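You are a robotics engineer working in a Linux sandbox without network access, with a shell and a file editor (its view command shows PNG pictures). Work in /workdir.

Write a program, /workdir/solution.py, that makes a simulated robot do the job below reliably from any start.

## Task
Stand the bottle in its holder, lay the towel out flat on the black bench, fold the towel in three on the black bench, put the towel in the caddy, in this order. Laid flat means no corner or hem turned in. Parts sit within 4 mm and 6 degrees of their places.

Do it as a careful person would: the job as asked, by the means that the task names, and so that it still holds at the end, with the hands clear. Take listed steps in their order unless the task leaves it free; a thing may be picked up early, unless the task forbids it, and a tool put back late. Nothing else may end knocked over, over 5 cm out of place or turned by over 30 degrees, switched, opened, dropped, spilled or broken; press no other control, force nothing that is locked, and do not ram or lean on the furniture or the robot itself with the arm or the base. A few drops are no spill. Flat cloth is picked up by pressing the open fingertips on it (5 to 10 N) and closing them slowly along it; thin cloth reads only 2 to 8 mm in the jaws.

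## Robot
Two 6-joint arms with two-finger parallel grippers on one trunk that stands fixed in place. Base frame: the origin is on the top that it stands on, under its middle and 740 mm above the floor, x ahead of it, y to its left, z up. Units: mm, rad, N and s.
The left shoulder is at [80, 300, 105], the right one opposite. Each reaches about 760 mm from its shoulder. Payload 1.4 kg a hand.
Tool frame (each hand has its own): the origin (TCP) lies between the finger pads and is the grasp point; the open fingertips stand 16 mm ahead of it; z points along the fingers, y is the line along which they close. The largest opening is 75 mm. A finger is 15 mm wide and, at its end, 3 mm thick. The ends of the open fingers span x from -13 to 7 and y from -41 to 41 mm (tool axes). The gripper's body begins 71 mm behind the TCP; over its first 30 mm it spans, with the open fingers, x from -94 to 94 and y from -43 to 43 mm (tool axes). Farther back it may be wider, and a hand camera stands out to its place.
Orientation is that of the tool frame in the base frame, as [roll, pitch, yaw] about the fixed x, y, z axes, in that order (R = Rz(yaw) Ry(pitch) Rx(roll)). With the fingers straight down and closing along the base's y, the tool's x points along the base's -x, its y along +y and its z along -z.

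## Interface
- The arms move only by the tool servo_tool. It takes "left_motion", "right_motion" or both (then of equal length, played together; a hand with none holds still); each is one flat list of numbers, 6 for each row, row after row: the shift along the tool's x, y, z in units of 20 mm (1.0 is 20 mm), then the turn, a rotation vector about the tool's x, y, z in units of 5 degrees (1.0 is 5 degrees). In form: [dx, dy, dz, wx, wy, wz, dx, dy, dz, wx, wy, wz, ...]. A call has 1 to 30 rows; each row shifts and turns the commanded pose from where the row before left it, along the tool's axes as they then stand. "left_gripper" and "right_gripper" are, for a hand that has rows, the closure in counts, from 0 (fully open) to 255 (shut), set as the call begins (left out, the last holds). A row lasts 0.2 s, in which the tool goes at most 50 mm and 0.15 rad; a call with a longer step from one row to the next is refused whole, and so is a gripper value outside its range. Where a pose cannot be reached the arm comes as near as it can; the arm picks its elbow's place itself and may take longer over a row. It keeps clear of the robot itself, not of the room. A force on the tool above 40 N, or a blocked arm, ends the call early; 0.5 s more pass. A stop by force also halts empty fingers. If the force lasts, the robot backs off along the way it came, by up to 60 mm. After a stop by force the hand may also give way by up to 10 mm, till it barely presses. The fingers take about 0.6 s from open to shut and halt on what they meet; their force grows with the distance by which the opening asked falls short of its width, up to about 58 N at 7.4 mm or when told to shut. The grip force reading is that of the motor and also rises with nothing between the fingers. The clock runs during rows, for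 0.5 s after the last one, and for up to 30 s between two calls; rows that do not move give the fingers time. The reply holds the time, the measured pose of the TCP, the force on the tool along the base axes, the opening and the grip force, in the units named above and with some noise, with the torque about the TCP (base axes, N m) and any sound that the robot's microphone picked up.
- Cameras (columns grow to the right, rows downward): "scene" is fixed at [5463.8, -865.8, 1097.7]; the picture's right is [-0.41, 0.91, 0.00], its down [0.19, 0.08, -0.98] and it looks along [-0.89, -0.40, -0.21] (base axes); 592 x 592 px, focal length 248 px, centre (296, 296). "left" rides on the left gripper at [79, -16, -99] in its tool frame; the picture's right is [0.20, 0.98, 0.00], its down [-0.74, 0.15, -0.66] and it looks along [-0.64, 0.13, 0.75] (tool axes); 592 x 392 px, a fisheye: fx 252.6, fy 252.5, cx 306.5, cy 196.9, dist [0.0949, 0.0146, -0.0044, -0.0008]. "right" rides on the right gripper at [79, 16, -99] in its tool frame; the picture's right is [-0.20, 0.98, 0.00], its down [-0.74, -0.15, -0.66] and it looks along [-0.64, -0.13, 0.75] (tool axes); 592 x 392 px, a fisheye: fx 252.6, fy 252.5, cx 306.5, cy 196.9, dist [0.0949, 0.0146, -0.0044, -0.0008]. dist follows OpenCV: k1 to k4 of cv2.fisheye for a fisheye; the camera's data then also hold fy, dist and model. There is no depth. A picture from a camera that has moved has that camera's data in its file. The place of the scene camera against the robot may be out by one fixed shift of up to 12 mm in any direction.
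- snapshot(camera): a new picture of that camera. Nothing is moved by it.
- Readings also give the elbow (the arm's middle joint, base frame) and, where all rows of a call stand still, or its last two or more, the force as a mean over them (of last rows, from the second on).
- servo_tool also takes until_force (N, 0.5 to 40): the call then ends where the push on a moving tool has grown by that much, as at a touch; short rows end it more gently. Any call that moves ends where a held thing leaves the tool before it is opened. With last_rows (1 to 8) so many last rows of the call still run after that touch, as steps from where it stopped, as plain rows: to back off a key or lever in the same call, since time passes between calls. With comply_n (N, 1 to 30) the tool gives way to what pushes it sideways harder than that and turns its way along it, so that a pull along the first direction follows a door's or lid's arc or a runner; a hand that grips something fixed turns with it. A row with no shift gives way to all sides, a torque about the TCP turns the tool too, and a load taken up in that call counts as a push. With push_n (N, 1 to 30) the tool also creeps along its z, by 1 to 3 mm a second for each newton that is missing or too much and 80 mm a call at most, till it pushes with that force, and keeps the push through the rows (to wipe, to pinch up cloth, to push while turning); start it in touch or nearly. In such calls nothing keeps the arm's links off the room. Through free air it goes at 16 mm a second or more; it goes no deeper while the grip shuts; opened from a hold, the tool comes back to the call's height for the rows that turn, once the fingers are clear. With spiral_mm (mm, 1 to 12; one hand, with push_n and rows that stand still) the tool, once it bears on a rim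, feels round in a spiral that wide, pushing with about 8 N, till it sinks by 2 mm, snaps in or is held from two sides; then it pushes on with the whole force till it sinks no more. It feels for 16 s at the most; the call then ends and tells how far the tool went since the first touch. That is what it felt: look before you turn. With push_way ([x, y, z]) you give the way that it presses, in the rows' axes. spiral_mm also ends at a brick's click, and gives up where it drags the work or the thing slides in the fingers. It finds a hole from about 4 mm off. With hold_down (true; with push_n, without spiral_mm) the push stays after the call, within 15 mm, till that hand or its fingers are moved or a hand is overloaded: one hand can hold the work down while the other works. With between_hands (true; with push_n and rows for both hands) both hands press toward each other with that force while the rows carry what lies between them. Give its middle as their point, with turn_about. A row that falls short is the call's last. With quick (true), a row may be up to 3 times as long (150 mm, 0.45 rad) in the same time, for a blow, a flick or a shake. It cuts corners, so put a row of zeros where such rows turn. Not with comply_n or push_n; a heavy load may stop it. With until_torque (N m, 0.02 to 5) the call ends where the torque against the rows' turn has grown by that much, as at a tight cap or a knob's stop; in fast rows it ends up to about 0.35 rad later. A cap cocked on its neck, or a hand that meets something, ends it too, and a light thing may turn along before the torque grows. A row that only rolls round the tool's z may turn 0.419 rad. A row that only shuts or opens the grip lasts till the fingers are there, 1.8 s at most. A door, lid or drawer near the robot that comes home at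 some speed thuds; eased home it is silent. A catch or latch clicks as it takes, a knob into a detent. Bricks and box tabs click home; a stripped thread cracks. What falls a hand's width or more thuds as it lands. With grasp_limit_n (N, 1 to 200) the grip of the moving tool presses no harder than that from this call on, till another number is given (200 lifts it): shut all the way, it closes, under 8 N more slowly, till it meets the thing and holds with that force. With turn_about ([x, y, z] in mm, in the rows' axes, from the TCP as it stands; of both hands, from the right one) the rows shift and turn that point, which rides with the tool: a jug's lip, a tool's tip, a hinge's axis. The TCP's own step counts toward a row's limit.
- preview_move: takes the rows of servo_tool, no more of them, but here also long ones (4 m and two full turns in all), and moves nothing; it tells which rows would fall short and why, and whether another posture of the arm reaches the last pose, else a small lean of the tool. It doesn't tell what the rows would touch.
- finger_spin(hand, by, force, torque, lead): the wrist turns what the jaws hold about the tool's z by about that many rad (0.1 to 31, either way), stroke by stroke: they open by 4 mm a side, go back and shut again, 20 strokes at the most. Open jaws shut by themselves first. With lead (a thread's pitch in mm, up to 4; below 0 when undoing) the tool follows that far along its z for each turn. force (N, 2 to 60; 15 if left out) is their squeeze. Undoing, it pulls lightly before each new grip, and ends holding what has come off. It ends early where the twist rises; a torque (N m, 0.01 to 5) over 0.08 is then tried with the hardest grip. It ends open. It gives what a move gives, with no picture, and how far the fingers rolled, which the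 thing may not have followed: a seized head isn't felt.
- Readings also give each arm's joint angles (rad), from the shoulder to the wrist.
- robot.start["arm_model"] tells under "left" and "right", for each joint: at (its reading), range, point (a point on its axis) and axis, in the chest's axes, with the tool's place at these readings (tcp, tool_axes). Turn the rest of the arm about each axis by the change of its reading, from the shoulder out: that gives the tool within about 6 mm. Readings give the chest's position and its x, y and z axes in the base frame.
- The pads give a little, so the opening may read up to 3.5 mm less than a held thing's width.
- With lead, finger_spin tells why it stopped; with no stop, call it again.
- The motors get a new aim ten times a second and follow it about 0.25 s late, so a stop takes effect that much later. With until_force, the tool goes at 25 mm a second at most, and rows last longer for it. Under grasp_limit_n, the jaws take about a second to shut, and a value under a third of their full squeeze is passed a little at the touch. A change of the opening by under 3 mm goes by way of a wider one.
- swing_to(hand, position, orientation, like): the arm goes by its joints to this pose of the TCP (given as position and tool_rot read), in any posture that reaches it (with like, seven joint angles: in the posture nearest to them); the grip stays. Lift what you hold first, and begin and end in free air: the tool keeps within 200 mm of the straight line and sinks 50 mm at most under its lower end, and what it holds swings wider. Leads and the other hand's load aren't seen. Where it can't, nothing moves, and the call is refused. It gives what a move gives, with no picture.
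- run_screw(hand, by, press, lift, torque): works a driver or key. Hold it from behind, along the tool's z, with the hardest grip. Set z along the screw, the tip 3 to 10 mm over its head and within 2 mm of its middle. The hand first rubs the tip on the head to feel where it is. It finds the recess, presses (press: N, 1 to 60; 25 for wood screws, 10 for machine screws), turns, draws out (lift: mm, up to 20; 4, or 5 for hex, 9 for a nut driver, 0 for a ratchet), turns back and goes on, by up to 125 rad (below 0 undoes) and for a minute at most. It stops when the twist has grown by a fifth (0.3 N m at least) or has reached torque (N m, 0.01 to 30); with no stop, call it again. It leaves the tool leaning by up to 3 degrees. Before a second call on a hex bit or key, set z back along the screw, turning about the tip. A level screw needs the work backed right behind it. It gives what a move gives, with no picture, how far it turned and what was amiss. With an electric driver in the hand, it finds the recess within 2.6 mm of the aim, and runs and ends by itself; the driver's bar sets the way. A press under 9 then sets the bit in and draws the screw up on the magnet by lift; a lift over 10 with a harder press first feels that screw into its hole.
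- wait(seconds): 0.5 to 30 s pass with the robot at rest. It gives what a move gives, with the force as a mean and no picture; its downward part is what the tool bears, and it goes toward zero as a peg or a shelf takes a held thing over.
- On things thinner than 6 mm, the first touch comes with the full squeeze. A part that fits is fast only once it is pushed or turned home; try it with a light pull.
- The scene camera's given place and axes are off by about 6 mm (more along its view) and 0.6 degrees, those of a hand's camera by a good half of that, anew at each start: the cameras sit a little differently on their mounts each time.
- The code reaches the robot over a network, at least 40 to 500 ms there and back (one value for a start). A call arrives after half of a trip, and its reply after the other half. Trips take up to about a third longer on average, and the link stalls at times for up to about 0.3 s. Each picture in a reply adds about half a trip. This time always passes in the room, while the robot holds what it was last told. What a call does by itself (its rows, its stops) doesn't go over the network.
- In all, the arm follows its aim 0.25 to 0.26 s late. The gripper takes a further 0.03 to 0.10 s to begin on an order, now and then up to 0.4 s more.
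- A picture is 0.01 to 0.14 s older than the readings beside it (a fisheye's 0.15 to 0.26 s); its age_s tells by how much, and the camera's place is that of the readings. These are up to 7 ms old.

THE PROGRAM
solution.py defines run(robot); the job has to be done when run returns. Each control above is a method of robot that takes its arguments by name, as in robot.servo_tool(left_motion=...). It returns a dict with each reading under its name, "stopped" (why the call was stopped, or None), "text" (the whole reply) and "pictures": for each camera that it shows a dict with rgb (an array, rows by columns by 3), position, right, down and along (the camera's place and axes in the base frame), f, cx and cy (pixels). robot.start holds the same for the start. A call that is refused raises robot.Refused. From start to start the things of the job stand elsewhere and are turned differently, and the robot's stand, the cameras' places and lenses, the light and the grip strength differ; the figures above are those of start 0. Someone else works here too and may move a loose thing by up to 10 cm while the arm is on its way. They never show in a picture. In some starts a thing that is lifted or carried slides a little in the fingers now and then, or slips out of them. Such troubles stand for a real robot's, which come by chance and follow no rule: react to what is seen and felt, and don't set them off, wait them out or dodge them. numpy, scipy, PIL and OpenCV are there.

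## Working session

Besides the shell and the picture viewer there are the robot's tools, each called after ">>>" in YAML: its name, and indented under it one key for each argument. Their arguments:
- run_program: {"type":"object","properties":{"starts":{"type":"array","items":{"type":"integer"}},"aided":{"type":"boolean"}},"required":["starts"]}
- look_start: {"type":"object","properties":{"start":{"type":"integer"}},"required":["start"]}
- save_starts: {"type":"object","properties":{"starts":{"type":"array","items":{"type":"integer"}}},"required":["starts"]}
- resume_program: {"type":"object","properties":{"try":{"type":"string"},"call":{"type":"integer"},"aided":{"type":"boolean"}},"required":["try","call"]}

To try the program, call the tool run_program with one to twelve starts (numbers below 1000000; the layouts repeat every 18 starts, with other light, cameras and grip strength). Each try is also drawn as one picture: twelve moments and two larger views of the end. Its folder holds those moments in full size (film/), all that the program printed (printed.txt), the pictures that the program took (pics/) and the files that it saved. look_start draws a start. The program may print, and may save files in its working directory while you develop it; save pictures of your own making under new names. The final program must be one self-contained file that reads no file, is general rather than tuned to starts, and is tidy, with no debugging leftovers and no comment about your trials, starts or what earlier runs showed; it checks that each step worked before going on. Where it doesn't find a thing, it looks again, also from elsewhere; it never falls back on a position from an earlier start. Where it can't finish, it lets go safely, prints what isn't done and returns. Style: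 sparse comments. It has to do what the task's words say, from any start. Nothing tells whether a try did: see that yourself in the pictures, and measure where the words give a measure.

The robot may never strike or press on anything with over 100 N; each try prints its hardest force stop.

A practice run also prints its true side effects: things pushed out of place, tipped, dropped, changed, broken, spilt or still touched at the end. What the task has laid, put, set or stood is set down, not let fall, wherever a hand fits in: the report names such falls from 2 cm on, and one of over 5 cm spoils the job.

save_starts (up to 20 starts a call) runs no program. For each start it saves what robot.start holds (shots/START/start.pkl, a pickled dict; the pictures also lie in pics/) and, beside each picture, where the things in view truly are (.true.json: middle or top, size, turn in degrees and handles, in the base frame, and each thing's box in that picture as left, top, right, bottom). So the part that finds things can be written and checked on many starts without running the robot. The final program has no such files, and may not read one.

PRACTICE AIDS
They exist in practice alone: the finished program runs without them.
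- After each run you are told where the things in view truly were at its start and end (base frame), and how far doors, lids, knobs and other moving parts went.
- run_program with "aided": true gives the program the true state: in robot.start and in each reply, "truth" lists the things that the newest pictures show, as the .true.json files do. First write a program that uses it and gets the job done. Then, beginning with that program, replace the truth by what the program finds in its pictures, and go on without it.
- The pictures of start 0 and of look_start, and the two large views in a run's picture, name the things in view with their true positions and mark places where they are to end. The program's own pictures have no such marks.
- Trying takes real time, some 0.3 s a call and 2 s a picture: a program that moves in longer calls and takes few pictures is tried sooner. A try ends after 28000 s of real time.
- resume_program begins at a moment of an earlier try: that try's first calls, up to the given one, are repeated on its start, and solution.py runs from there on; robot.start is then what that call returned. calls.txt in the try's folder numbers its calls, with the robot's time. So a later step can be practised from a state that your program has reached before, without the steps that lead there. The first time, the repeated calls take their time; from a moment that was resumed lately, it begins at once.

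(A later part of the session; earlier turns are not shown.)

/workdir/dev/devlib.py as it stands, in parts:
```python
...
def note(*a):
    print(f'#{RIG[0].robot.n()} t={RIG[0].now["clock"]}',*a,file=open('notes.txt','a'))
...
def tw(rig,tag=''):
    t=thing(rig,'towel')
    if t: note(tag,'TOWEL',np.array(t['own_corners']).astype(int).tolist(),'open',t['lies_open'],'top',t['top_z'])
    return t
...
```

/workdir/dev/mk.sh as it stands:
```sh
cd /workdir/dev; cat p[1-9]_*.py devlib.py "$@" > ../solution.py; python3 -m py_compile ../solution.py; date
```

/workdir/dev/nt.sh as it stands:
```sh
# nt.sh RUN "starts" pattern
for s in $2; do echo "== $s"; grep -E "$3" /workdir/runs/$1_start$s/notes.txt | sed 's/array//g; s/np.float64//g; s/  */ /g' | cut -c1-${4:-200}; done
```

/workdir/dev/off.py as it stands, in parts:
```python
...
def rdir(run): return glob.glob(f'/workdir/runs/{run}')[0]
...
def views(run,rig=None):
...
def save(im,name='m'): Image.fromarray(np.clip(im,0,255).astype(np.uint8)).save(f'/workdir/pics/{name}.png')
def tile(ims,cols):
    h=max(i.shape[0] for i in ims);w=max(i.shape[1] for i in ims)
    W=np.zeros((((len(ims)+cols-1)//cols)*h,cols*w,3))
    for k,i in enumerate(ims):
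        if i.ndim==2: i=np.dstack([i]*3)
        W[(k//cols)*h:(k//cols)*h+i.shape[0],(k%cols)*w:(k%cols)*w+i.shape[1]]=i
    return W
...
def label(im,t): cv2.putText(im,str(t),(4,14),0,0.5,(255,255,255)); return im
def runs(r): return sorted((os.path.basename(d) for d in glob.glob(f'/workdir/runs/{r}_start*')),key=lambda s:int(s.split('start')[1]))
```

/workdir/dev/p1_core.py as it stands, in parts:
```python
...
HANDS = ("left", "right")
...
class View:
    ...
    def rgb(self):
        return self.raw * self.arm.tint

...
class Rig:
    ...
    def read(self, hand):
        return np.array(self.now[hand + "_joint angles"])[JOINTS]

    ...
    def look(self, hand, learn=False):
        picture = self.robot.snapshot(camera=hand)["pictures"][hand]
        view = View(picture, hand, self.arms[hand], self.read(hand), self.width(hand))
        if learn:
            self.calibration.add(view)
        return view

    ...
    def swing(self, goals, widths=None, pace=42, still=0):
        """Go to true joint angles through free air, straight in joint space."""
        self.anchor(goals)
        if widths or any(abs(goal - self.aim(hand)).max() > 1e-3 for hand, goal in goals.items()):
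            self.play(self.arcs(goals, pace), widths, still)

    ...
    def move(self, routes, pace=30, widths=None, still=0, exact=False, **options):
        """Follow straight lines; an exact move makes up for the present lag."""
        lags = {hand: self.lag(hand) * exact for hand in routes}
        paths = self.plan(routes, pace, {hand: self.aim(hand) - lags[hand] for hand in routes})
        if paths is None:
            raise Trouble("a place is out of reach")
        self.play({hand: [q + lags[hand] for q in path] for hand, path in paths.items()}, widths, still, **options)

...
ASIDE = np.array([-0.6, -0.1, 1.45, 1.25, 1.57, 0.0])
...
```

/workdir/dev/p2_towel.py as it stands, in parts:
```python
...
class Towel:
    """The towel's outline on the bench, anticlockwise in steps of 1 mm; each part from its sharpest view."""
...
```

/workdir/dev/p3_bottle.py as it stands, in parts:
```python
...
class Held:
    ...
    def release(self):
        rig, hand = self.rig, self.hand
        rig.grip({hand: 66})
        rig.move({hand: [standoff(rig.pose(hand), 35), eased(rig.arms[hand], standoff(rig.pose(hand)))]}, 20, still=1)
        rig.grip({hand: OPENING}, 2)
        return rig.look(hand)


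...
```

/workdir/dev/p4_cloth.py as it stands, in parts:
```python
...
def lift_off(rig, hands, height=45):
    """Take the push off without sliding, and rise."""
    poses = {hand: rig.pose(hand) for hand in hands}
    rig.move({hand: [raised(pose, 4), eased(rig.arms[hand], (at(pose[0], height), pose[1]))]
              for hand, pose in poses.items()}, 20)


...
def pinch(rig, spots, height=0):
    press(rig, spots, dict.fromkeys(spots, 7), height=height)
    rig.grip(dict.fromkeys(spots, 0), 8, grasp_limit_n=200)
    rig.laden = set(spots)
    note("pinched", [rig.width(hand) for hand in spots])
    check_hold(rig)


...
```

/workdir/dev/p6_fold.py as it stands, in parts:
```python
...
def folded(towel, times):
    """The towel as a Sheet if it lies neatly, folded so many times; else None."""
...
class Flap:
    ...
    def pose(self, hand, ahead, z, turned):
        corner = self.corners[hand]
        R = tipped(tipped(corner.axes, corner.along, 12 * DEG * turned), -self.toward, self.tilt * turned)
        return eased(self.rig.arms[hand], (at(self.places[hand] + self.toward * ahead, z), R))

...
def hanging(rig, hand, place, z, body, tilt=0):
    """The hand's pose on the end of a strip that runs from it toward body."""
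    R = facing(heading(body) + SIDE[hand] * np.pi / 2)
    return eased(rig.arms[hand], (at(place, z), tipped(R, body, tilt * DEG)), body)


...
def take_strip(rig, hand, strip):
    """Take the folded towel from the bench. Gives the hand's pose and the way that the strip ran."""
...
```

View /workdir/pics/m1.png

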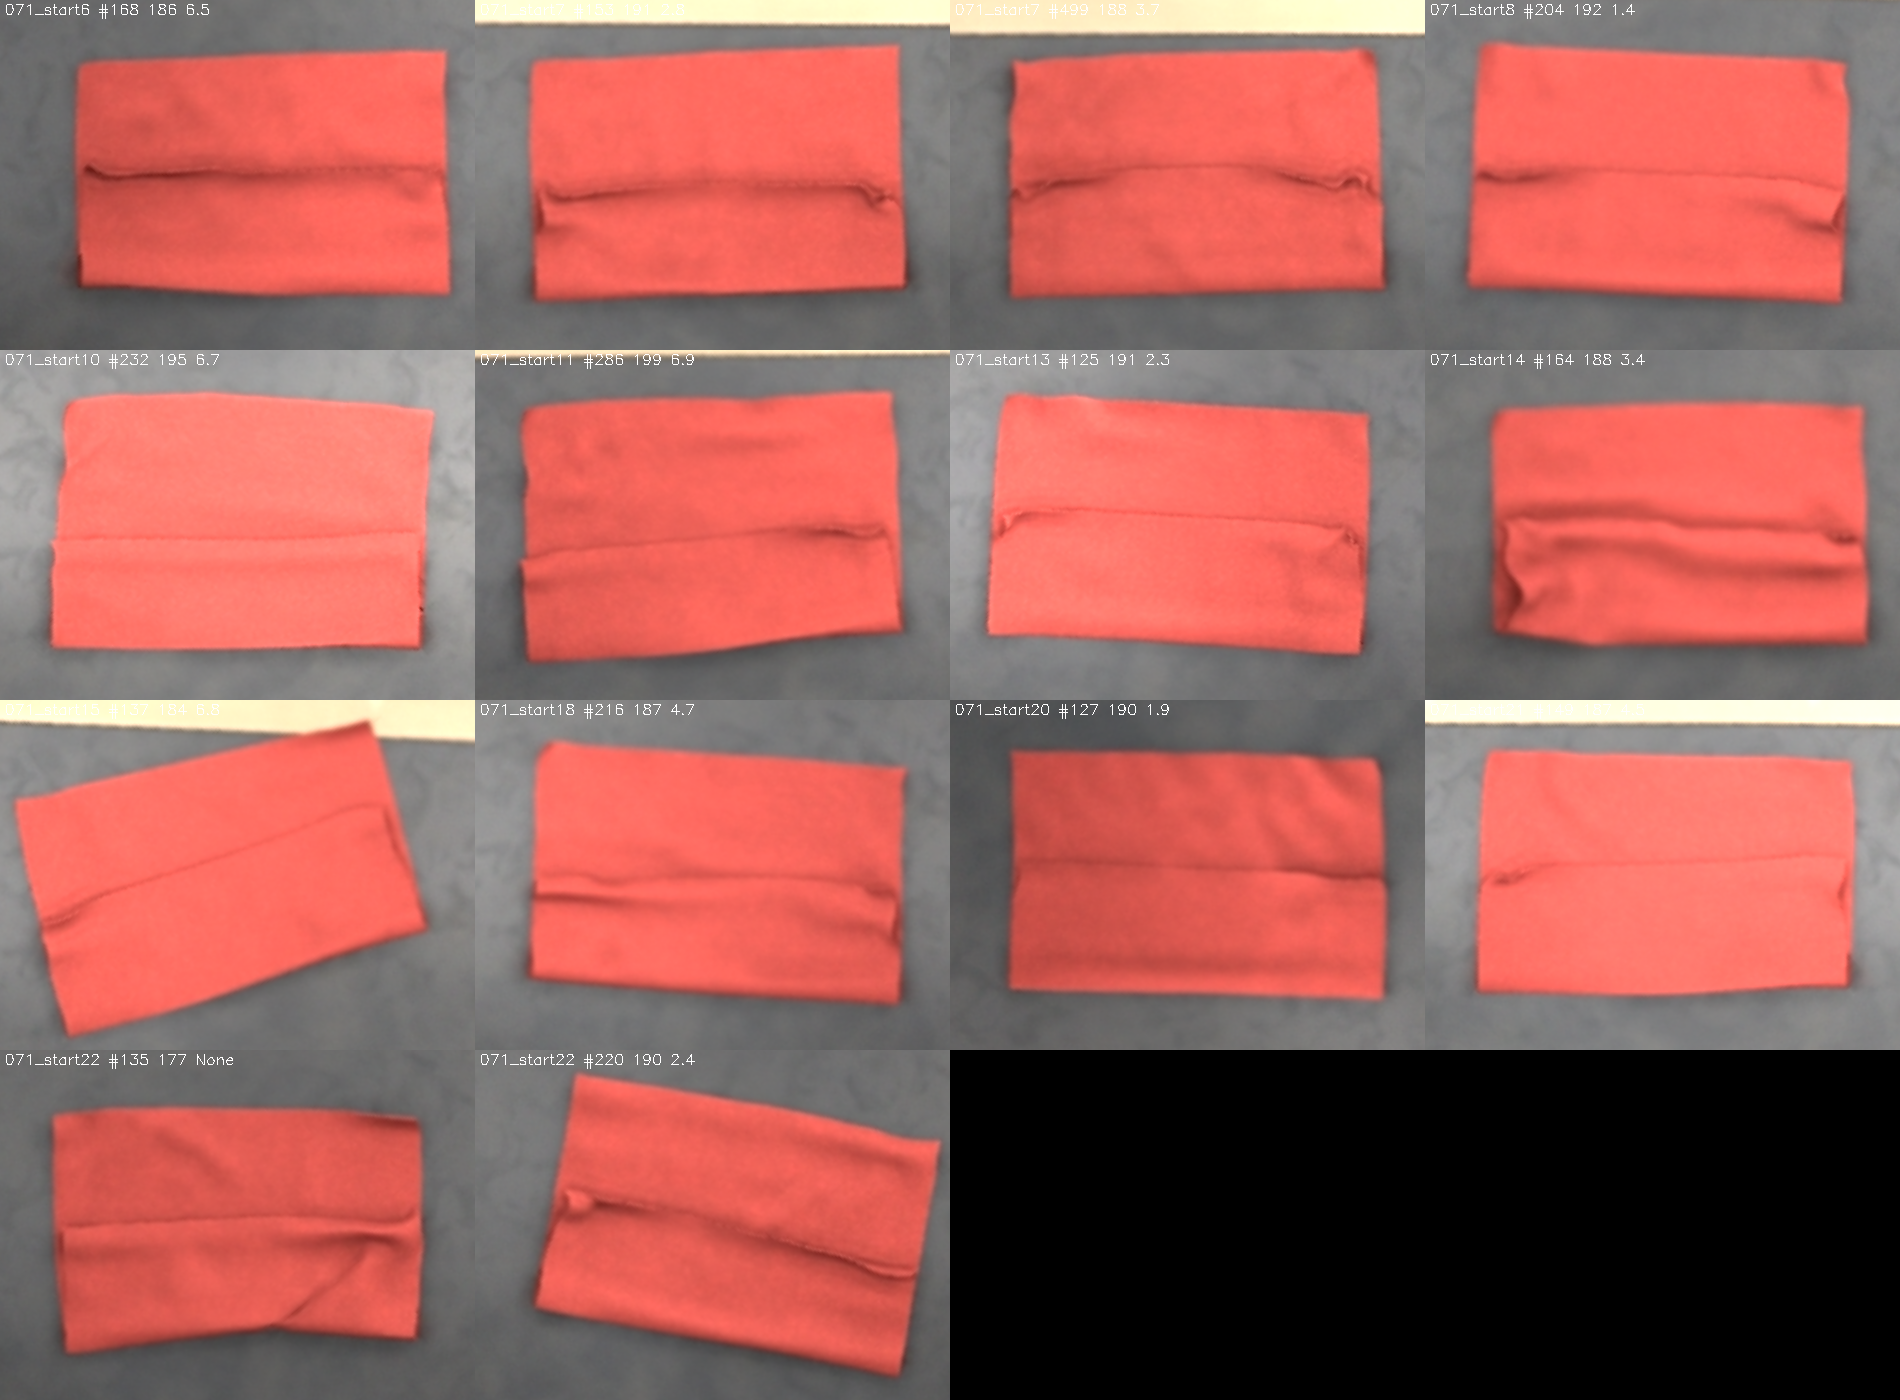

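View /workdir/pics/m2.png

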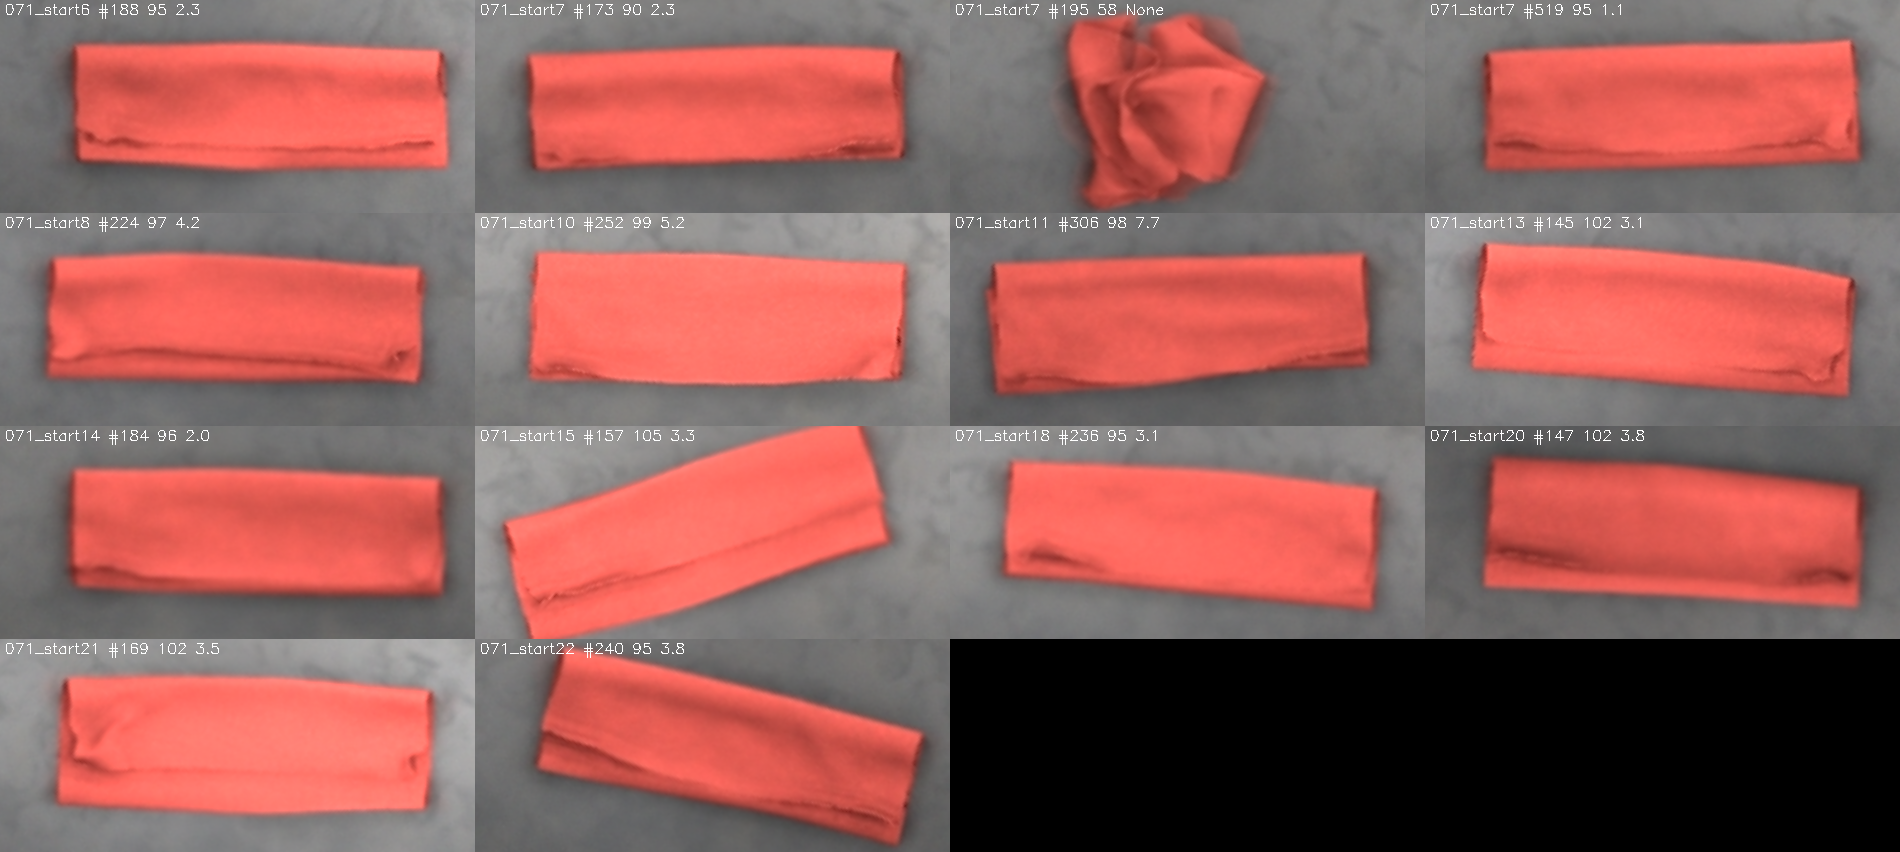

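View /workdir/pics/m.png

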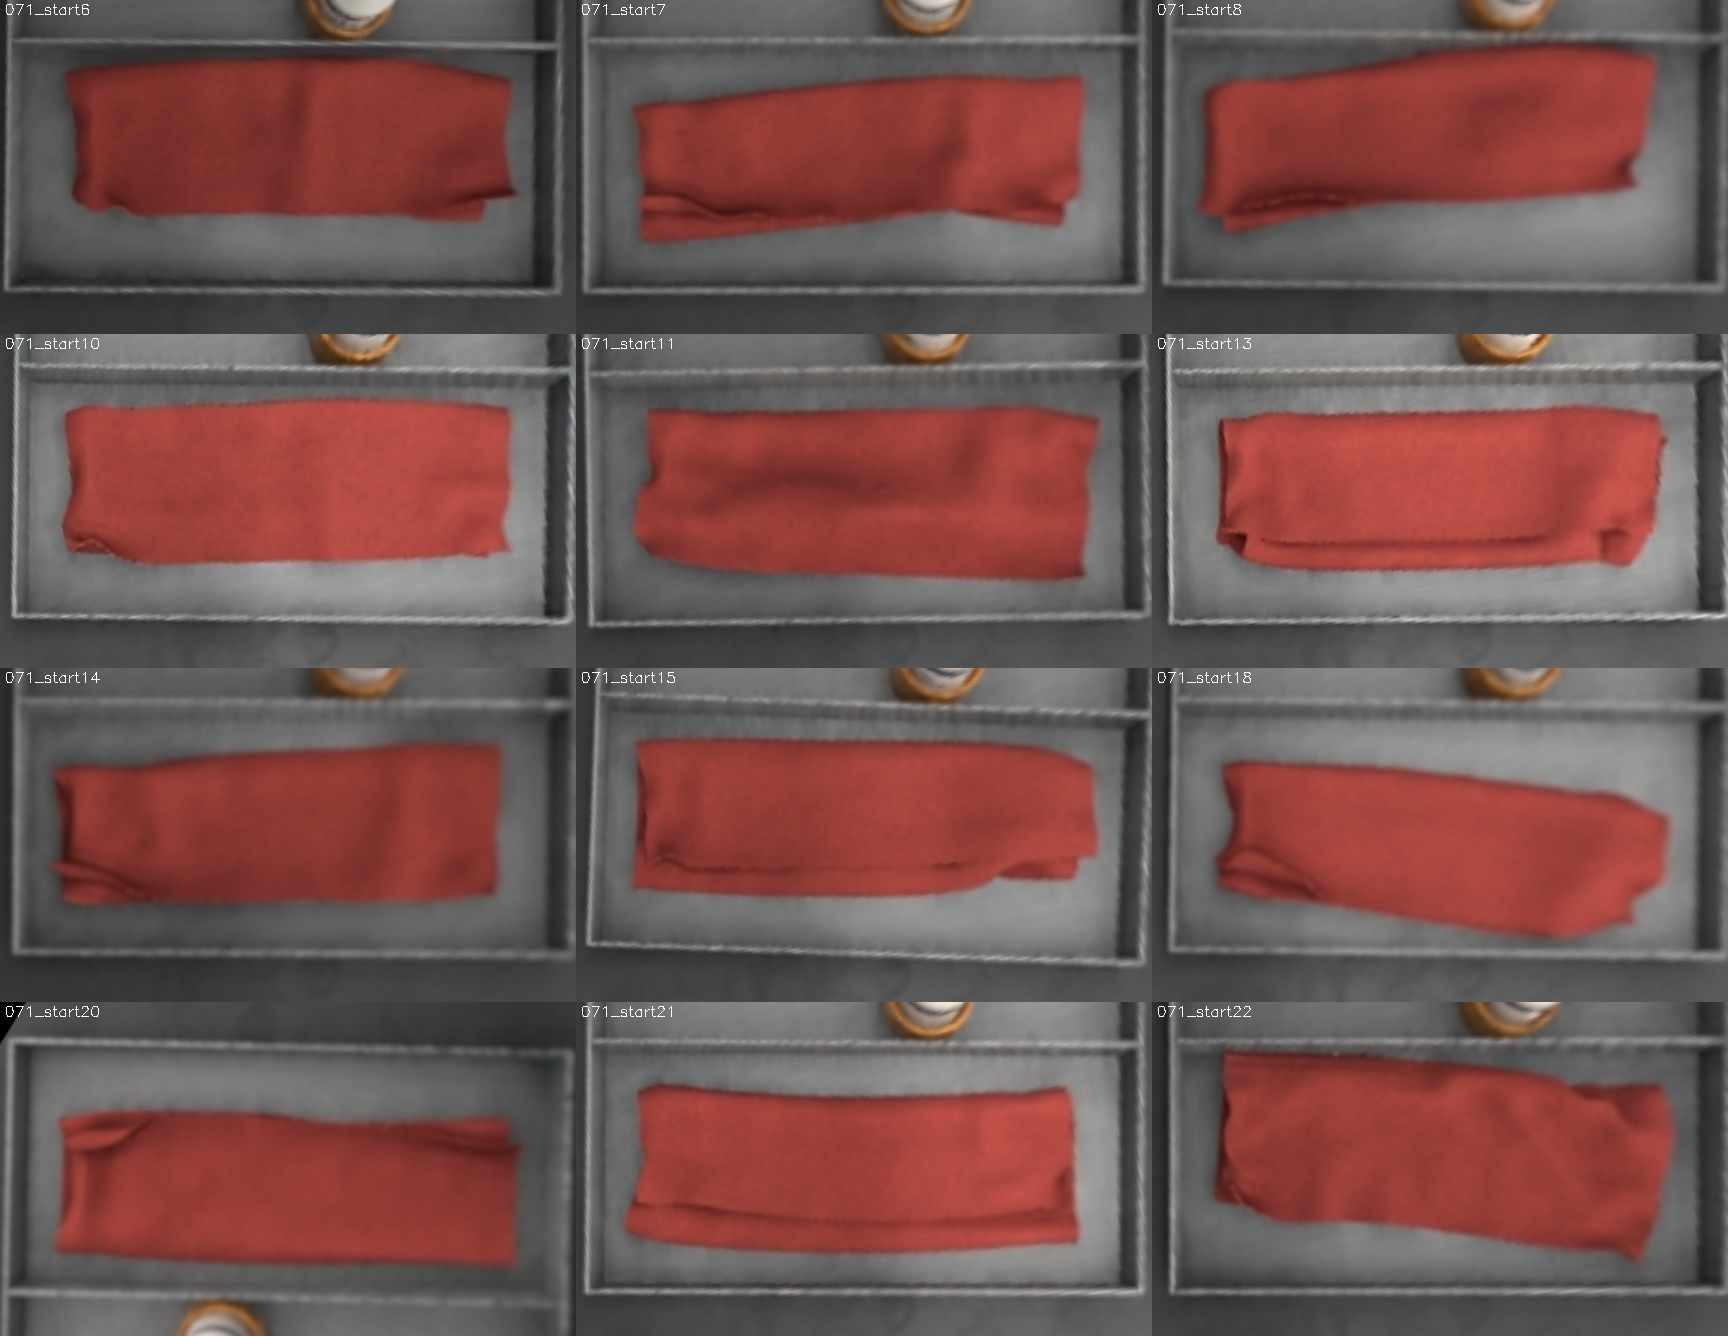

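```bash
cd /workdir/dev; sed -n '/ACT stow/,/ACT open/p' ../runs/071_start7/notes.txt | head -12 | sed 's/array//g; s/np.float64//g' | cut -c1-170; for s in 6 7 8 10 11 13 14 15 18 20 21 22; do echo "$s: $(grep -E "more|folded 1" ../runs/071_start$s/notes.txt | uniq | sed -E "s/np.float64//g; s/\.[0-9]{3,}//g; s/'(left|right)': //g" | cut -d' ' -f3- | tr '\n' ' ') | $(sed -n '/ACT stow/,$p' ../runs/071_start$s/notes.txt | grep -E -m2 'pinched|tail' | cut -d' ' -f3- | tr '\n' ' ')"; done; cat > q.py <<'E'
from off import *
V=views('071_start7'); 
save(tile([label(np.ascontiguousarray(v.rgb.clip(0,255).astype(np.uint8)),v.i) for v in V if 176<v.i<186],3))
E
python3 q.py
```

```text
#176 t=340.7 ACT stow
#178 t=345.3 end -12.80468354210888 ((-43.713356459164665), (49.71382102762865))
#181 t=351.9 pinched [9.6]
#182 t=356.6 lifted TOWEL [[282, 1, 75], [251, 49, 336], [347, -14, 156], [274, 55, 8]] open 0.13 top 356.0
#184 t=362.6 tail -38.0 92.0 30.0 [280.5  23.7 343.3]
#191 t=383.9 caddy [213.1 549.7] 0.0 0.097
#191 t=383.9 look TOWEL [[285, 7, 12], [226, 12, 23], [369, 43, 8], [279, 50, 1]] open 0.22 top 59.0
#191 t=383.9 MARK caddy
#195 t=392.6 look TOWEL [[285, 7, 12], [226, 12, 23], [369, 43, 8], [279, 50, 1]] open 0.22 top 59.0
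#195 t=392.6 MARK look
#195 t=392.6 folded 2 58 None
#195 t=392.6 Traceback (most recent call last):
6: more {(24.0), (24.0)} more {(8), (1)} folded 1 186 6.5  | pinched [3.7] tail -74.0 12.0 40.0 [326.3  11.9 342. ] 
7: more {(-0), (2)} folded 1 191 2.8 more {(18), (12)} more {(-8), (-11)} folded 1 188 3.7  | pinched [9.6] tail -38.0 92.0 30.0 [280.5  23.7 343.3] 
8: more {(21), (-4)} more {(1), (-6)} folded 1 192 1.4  | pinched [3.0] tail 8.0 96.0 72.0 [317.1  28.8 339.8] 
10: more {(3), (10)} more {(1), (12.0)} folded 1 195 6.7  | pinched [4.6] tail -36.0 64.0 68.0 [288.8  17.2 339.6] 
11: more {(1), (18)} more {(1), (2)} folded 1 199 6.9  | pinched [3.2] tail -64.0 18.0 58.0 [294.5  35.2 345.1] 
13: more {(24.0), (4)} more {(-3), (2)} folded 1 191 2.3  | pinched [3.5] tail -44.0 44.0 66.0 [295.5  24.4 342.6] 
14: more {(-28), (-8)} folded 1 188 3.4  | pinched [3.6] tail -86.0 24.0 62.0 [297.9  10.3 341.6] 
15: more {(-5), (24.0)} more {(-9), (12.0)} folded 1 184 6.8  | pinched [3.6] tail -20.0 88.0 48.0 [323.6  40.7 342.5] 
18: more {(1), (-6)} folded 1 187 4.7  | pinched [5.6] tail -80.0 22.0 64.0 [304.   19.9 342.2] 
20: more {(16), (15)} more {(11), (-8)} folded 1 190 1.9  | pinched [4.5] tail -60.0 28.0 60.0 [315.7 -36.7 341.1] 
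21: more {(19), (24.0)} more {(-4), (12.0)} folded 1 187 4.5  | pinched [5.2] tail -26.0 76.0 58.0 [306.3  24.  342.5] 
22: more {(24.0), (6)} more {(-2), (10)} folded 1 177 None more {(24.0), (1)} more {(-6), (-4)} folded 1 190 2.4  | pinched [2.9] tail -52.0 34.0 28.0 [287.7   9.  336.9] 
```

View /workdir/pics/m.png

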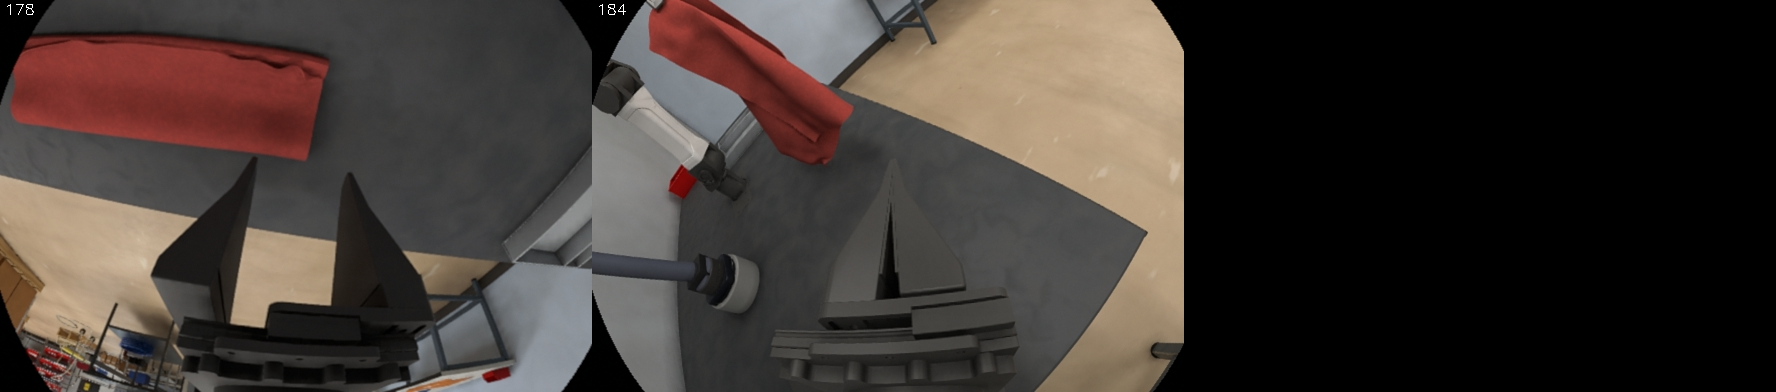

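```bash
cd /workdir/dev; for d in ../runs/05[0-4]_* ../runs/06[89]_* ../runs/071_*; do grep -B1 "lifted TOWEL" $d/notes.txt | grep -v '^--' | cut -d' ' -f3- | sed 's/lifted TOWEL//' | paste - - | sed "s|^|${d##*/} |"; done; cat > q.py <<'E'
from off import *
import re
ims=[]
for run in runs('071'):
    txt=open(rdir(run)+'/notes.txt').read(); c=[int(m[1]) for m in re.finditer(r'#(\d+) t=\S+ holder',txt)][-1]
    v=[v for v in views(run) if v.i==c][0]
    ims.append(label(np.ascontiguousarray((v.rgb[10:250,200:540]*1.3).clip(0,255).astype(np.uint8)),run))
save(tile(ims,4))
E
python3 q.py
```

```text
054_start0 pinched [3.3]	 [[236, 61, 339], [303, 47, 345], [344, -10, 90], [288, 13, 82]] open 0.08 top 356.0
054_start1 pinched [3.8]	 [[375, 1, 82], [336, 38, 339], [263, 60, 350], [291, 14, 83]] open 0.09 top 354.0
054_start12 pinched [3.9]	 [[263, -7, 79], [271, 36, 348], [320, 24, 336], [341, -4, 71]] open 0.07 top 351.0
054_start16 pinched [3.2]	 [[359, 30, 347], [304, 40, 336], [307, -18, 84], [365, 9, 87]] open 0.08 top 352.0
054_start17 pinched [3.4]	 [[239, 1, 91], [273, 47, 350], [328, 40, 348], [314, -16, 81]] open 0.08 top 354.0
054_start2 pinched [6.9]	 [[262, 33, 83], [293, -21, 368], [266, -27, 333], [289, 0, 74]] open 0.08 top 368.0
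054_start3 pinched [2.7]	 [[332, 0, 69], [322, 32, 331], [255, 45, 352], [246, 14, 80]] open 0.05 top 352.0
054_start4 pinched [2.9]	 [[336, 40, 335], [262, 54, 346], [275, 31, 76], [320, -15, 61]] open 0.09 top 354.0
054_start5 pinched [4.3]	 [[284, 15, 86], [313, -46, 358], [352, -39, 337], [361, 3, 82]] open 0.09 top 359.0
054_start9 pinched [4.3]	 [[359, 34, 72], [344, 44, 328], [288, 70, 354], [316, 25, 82]] open 0.09 top 356.0
068_start12 pinched [6.5]	 [[261, -11, 84], [274, 42, 349], [326, 28, 334], [337, -10, 79]] open 0.06 top 351.0
069_start12 pinched [7.4]	 [[283, -10, 82], [273, 37, 353], [328, 29, 338], [347, -5, 81]] open 0.05 top 353.0
071_start10 pinched [4.6]	 [[316, 18, 336], [259, 41, 344], [258, 11, 81], [346, -3, 80]] open 0.06 top 349.0
071_start11 pinched [3.2]	 [[324, 44, 333], [277, 61, 360], [247, 33, 90], [299, -13, 88]] open 0.09 top 366.0
071_start13 pinched [3.5]	 [[328, -5, 78], [336, 41, 341], [274, 44, 344], [263, 11, 88]] open 0.06 top 354.0
071_start14 pinched [3.6]	 [[333, 30, 335], [290, 42, 352], [224, -23, 95], [304, -9, 78]] open 0.07 top 358.0
071_start15 pinched [3.6]	 [[409, 19, 84], [365, 75, 342], [318, 39, 351], [345, 40, 81]] open 0.08 top 354.0
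071_start18 pinched [5.6]	 [[320, 34, 328], [282, 48, 351], [230, -9, 96], [305, -12, 86]] open 0.07 top 355.0
071_start20 pinched [4.5]	 [[281, 6, 84], [302, -51, 354], [348, -44, 338], [354, 31, 85]] open 0.09 top 355.0
071_start21 pinched [5.2]	 [[355, 6, 80], [325, 27, 327], [266, 45, 353], [292, -14, 84]] open 0.06 top 353.0
071_start22 pinched [2.9]	 [[232, 23, 83], [276, 17, 351], [314, 19, 328], [289, -47, 61]] open 0.09 top 351.0
071_start6 pinched [3.7]	 [[238, -6, 84], [291, 31, 346], [326, 27, 337], [302, -14, 58]] open 0.09 top 348.0
071_start7 pinched [9.6]	 [[282, 1, 75], [251, 49, 336], [347, -14, 156], [274, 55, 8]] open 0.13 top 356.0
071_start7 pinched [8.2]	 [[263, 4, 86], [337, -18, 87], [319, 24, 337], [287, 32, 358]] open 0.06 top 358.0
071_start8 pinched [3.0]	 [[388, -18, 90], [345, 42, 340], [286, 54, 326], [327, 13, 89]] open 0.09 top 352.0grep: ../runs/051_start11/notes.txt: No such file or directory
```

View /workdir/pics/m.png

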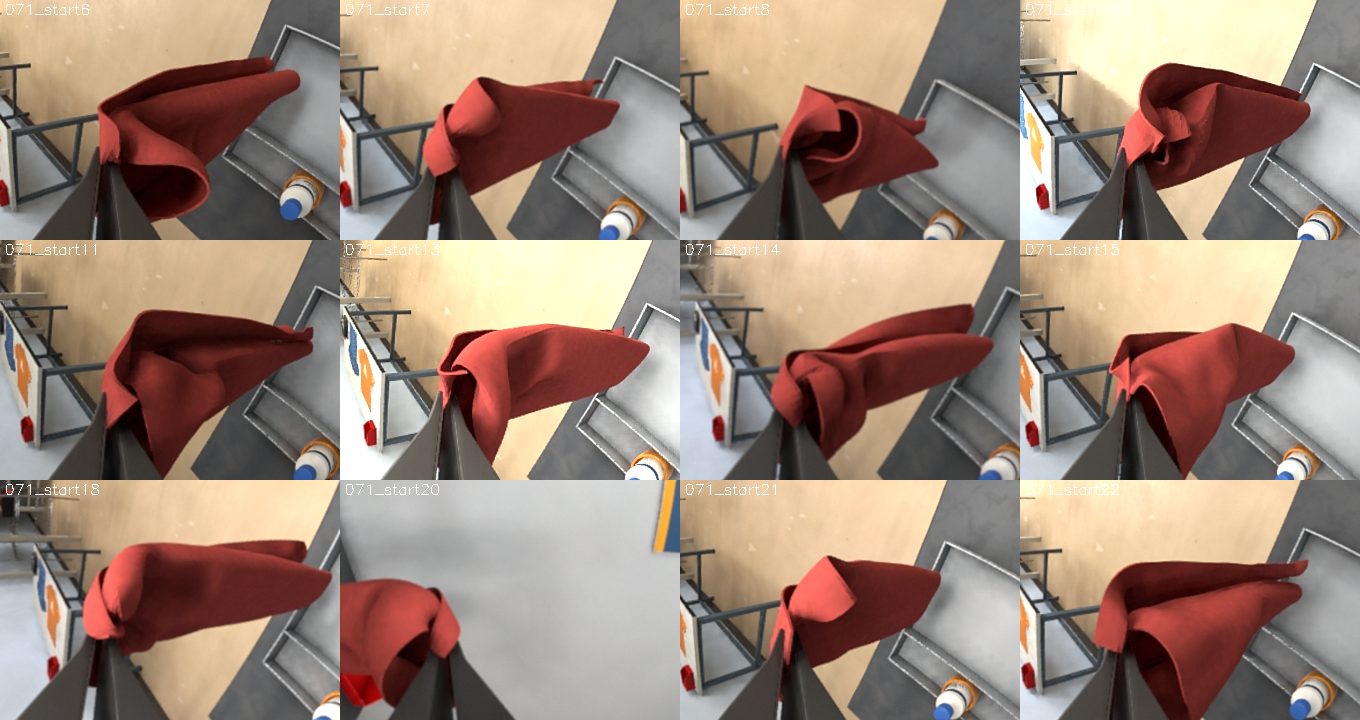

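```bash
cd /workdir/dev; cat > t14.py <<'E'
TILT=6
def lift_strip(rig, hand, place, body, floor=0):
    pinch(rig, {hand: (place, hanging(rig, hand, place, 0, body, TILT)[1])}, floor + 1)
    rig.look(hand); note(rig.pose(hand)[0])
    route = [hanging(rig, hand, place + body * ahead, z, body, tilt) for ahead, z, tilt in ((0, 30, TILT), (15, 70, 12))]
    rig.move({hand: route}, 24, still=2); rig.look(hand); tw(rig,'up')
    rig.move({hand: [route[0],hanging(rig, hand, place-body*5, 10, body, 0)]}, 24, still=1)
    release(rig,22); lift_off(rig,[hand],100); rig.swing({hand:ASIDE})
def go(rig):
    site=rig.site; site.towel=Towel(site.views); strip=folded(site.towel,2)
    rig.swing({h:ASIDE for h in HANDS})
    for hand in (site.main,site.helper):
        try: take_strip(rig,hand,strip)
        except Trouble as t: print(t); rig.swing({hand:ASIDE})
E
cat > pin.py <<'E'
from off import *
ims=[]
for run in [r for a in sys.argv[1:] for r in runs(a)]:
    print(run,*[l.split(' ',2)[2] for l in open(rdir(run)+'/notes.txt') if 'pinched' in l or 'up' in l],sep='  ',end='')
    ims+=[label(cv2.resize((v.rgb[70:230,210:410]*1.4).clip(0,255).astype(np.uint8),None,fx=2,fy=2),f'{run} {v.hand} {v.width}') for v in views(run) if v.width<20]
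save(tile(ims,4))
E
sh mk.sh t14.py; grep -m1 "MARK caddy" ../runs/071_start{7,6,22}/notes.txt
```

```text
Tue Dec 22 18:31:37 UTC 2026
../runs/071_start7/notes.txt:#176 t=340.7 MARK caddy
../runs/071_start6/notes.txt:#195 t=376.1 MARK caddy
../runs/071_start22/notes.txt:#243 t=464.1 MARK caddy
```

>>> resume_program:
  try: "071_start7"
  call: 176
  aided: true

```text
start 7: the program ran to its end; ended at 376 s after 16 calls; force stops 0; side effects: none; picture: runs/072_start7/film.png
truly, at the start (base frame, mm): towel middle [239.0, -34.0, 13.0], its own corners [[261.0, -75.0, 6.0], [328.0, -27.0, 1.0], [154.0, 84.0, 3.0], [114.0, -118.0, 1.0]], 34% lying open; black bench top [75.0, 250.0, 0.0], turned 90.0 degrees; caddy top [215.0, 550.0, 4.0], turned 90.0 degrees; caddy middle [215.0, 580.0, 21.0], turned 90.0 degrees
truly, at the end (base frame, mm): towel middle [283.0, 16.0, 6.0], its own corners [[259.0, -127.0, 26.0], [250.0, 152.0, 21.0], [313.0, 150.0, 23.0], [320.0, -127.0, 12.0]], 33% lying open; black bench top [75.0, 250.0, 0.0], turned 90.0 degrees; caddy top [215.0, 549.0, 4.0], turned 90.0 degrees; caddy middle [215.0, 580.0, 21.0], turned 90.0 degrees
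the towel is not where it was
```

```bash
cd /workdir/dev; sed -i 's/^TILT=6/TILT=0/' t14.py; sh mk.sh t14.py
```

```text
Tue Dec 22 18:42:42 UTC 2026
```

>>> resume_program:
  try: "071_start7"
  call: 176
  aided: true

```text
start 7: the program ran to its end; ended at 376 s after 16 calls; force stops 0; side effects: none; picture: runs/073_start7/film.png
truly, at the start (base frame, mm): towel middle [239.0, -34.0, 13.0], its own corners [[261.0, -75.0, 6.0], [328.0, -27.0, 1.0], [154.0, 84.0, 3.0], [114.0, -118.0, 1.0]], 34% lying open; black bench top [75.0, 250.0, 0.0], turned 90.0 degrees; caddy top [215.0, 550.0, 4.0], turned 90.0 degrees; caddy middle [215.0, 580.0, 21.0], turned 90.0 degrees
truly, at the end (base frame, mm): towel middle [282.0, 17.0, 6.0], its own corners [[261.0, -128.0, 26.0], [245.0, 148.0, 22.0], [309.0, 157.0, 19.0], [312.0, -121.0, 19.0]], 32% lying open; black bench top [75.0, 250.0, 0.0], turned 90.0 degrees; caddy top [215.0, 549.0, 4.0], turned 90.0 degrees; caddy middle [215.0, 580.0, 21.0], turned 90.0 degrees
the towel is not where it was
```

```bash
cd /workdir/dev; sed -i 's/^TILT=0/TILT=11/' t14.py; sh mk.sh t14.py
```

```text
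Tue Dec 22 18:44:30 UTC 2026
```

>>> resume_program:
  try: "071_start7"
  call: 176
  aided: true

```text
start 7: the program ran to its end; ended at 377 s after 16 calls; force stops 0; side effects: none; picture: runs/074_start7/film.png
truly, at the start (base frame, mm): towel middle [239.0, -34.0, 13.0], its own corners [[261.0, -75.0, 6.0], [328.0, -27.0, 1.0], [154.0, 84.0, 3.0], [114.0, -118.0, 1.0]], 34% lying open; black bench top [75.0, 250.0, 0.0], turned 90.0 degrees; caddy top [215.0, 550.0, 4.0], turned 90.0 degrees; caddy middle [215.0, 580.0, 21.0], turned 90.0 degrees
truly, at the end (base frame, mm): towel middle [279.0, 18.0, 6.0], its own corners [[262.0, -128.0, 26.0], [245.0, 151.0, 21.0], [310.0, 153.0, 15.0], [312.0, -119.0, 19.0]], 32% lying open; black bench top [75.0, 250.0, 0.0], turned 90.0 degrees; caddy top [215.0, 549.0, 4.0], turned 90.0 degrees; caddy middle [215.0, 580.0, 21.0], turned 90.0 degrees
the towel is not where it was
```

```bash
cd /workdir/dev; python3 pin.py 073 072 074
```

```text
073_start7  pinched [9.8]
  up TOWEL [[261, -130, 26], [240, 130, 68], [304, 122, 76], [311, -122, 19]] open 0.29 top 84.0
072_start7  pinched [10.2]
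  up TOWEL [[258, -128, 27], [241, 129, 69], [303, 122, 78], [319, -127, 12]] open 0.28 top 83.0
074_start7  pinched [2.8]
  up TOWEL [[261, -128, 26], [244, 116, 79], [307, 126, 70], [312, -119, 19]] open 0.28 top 85.0
```

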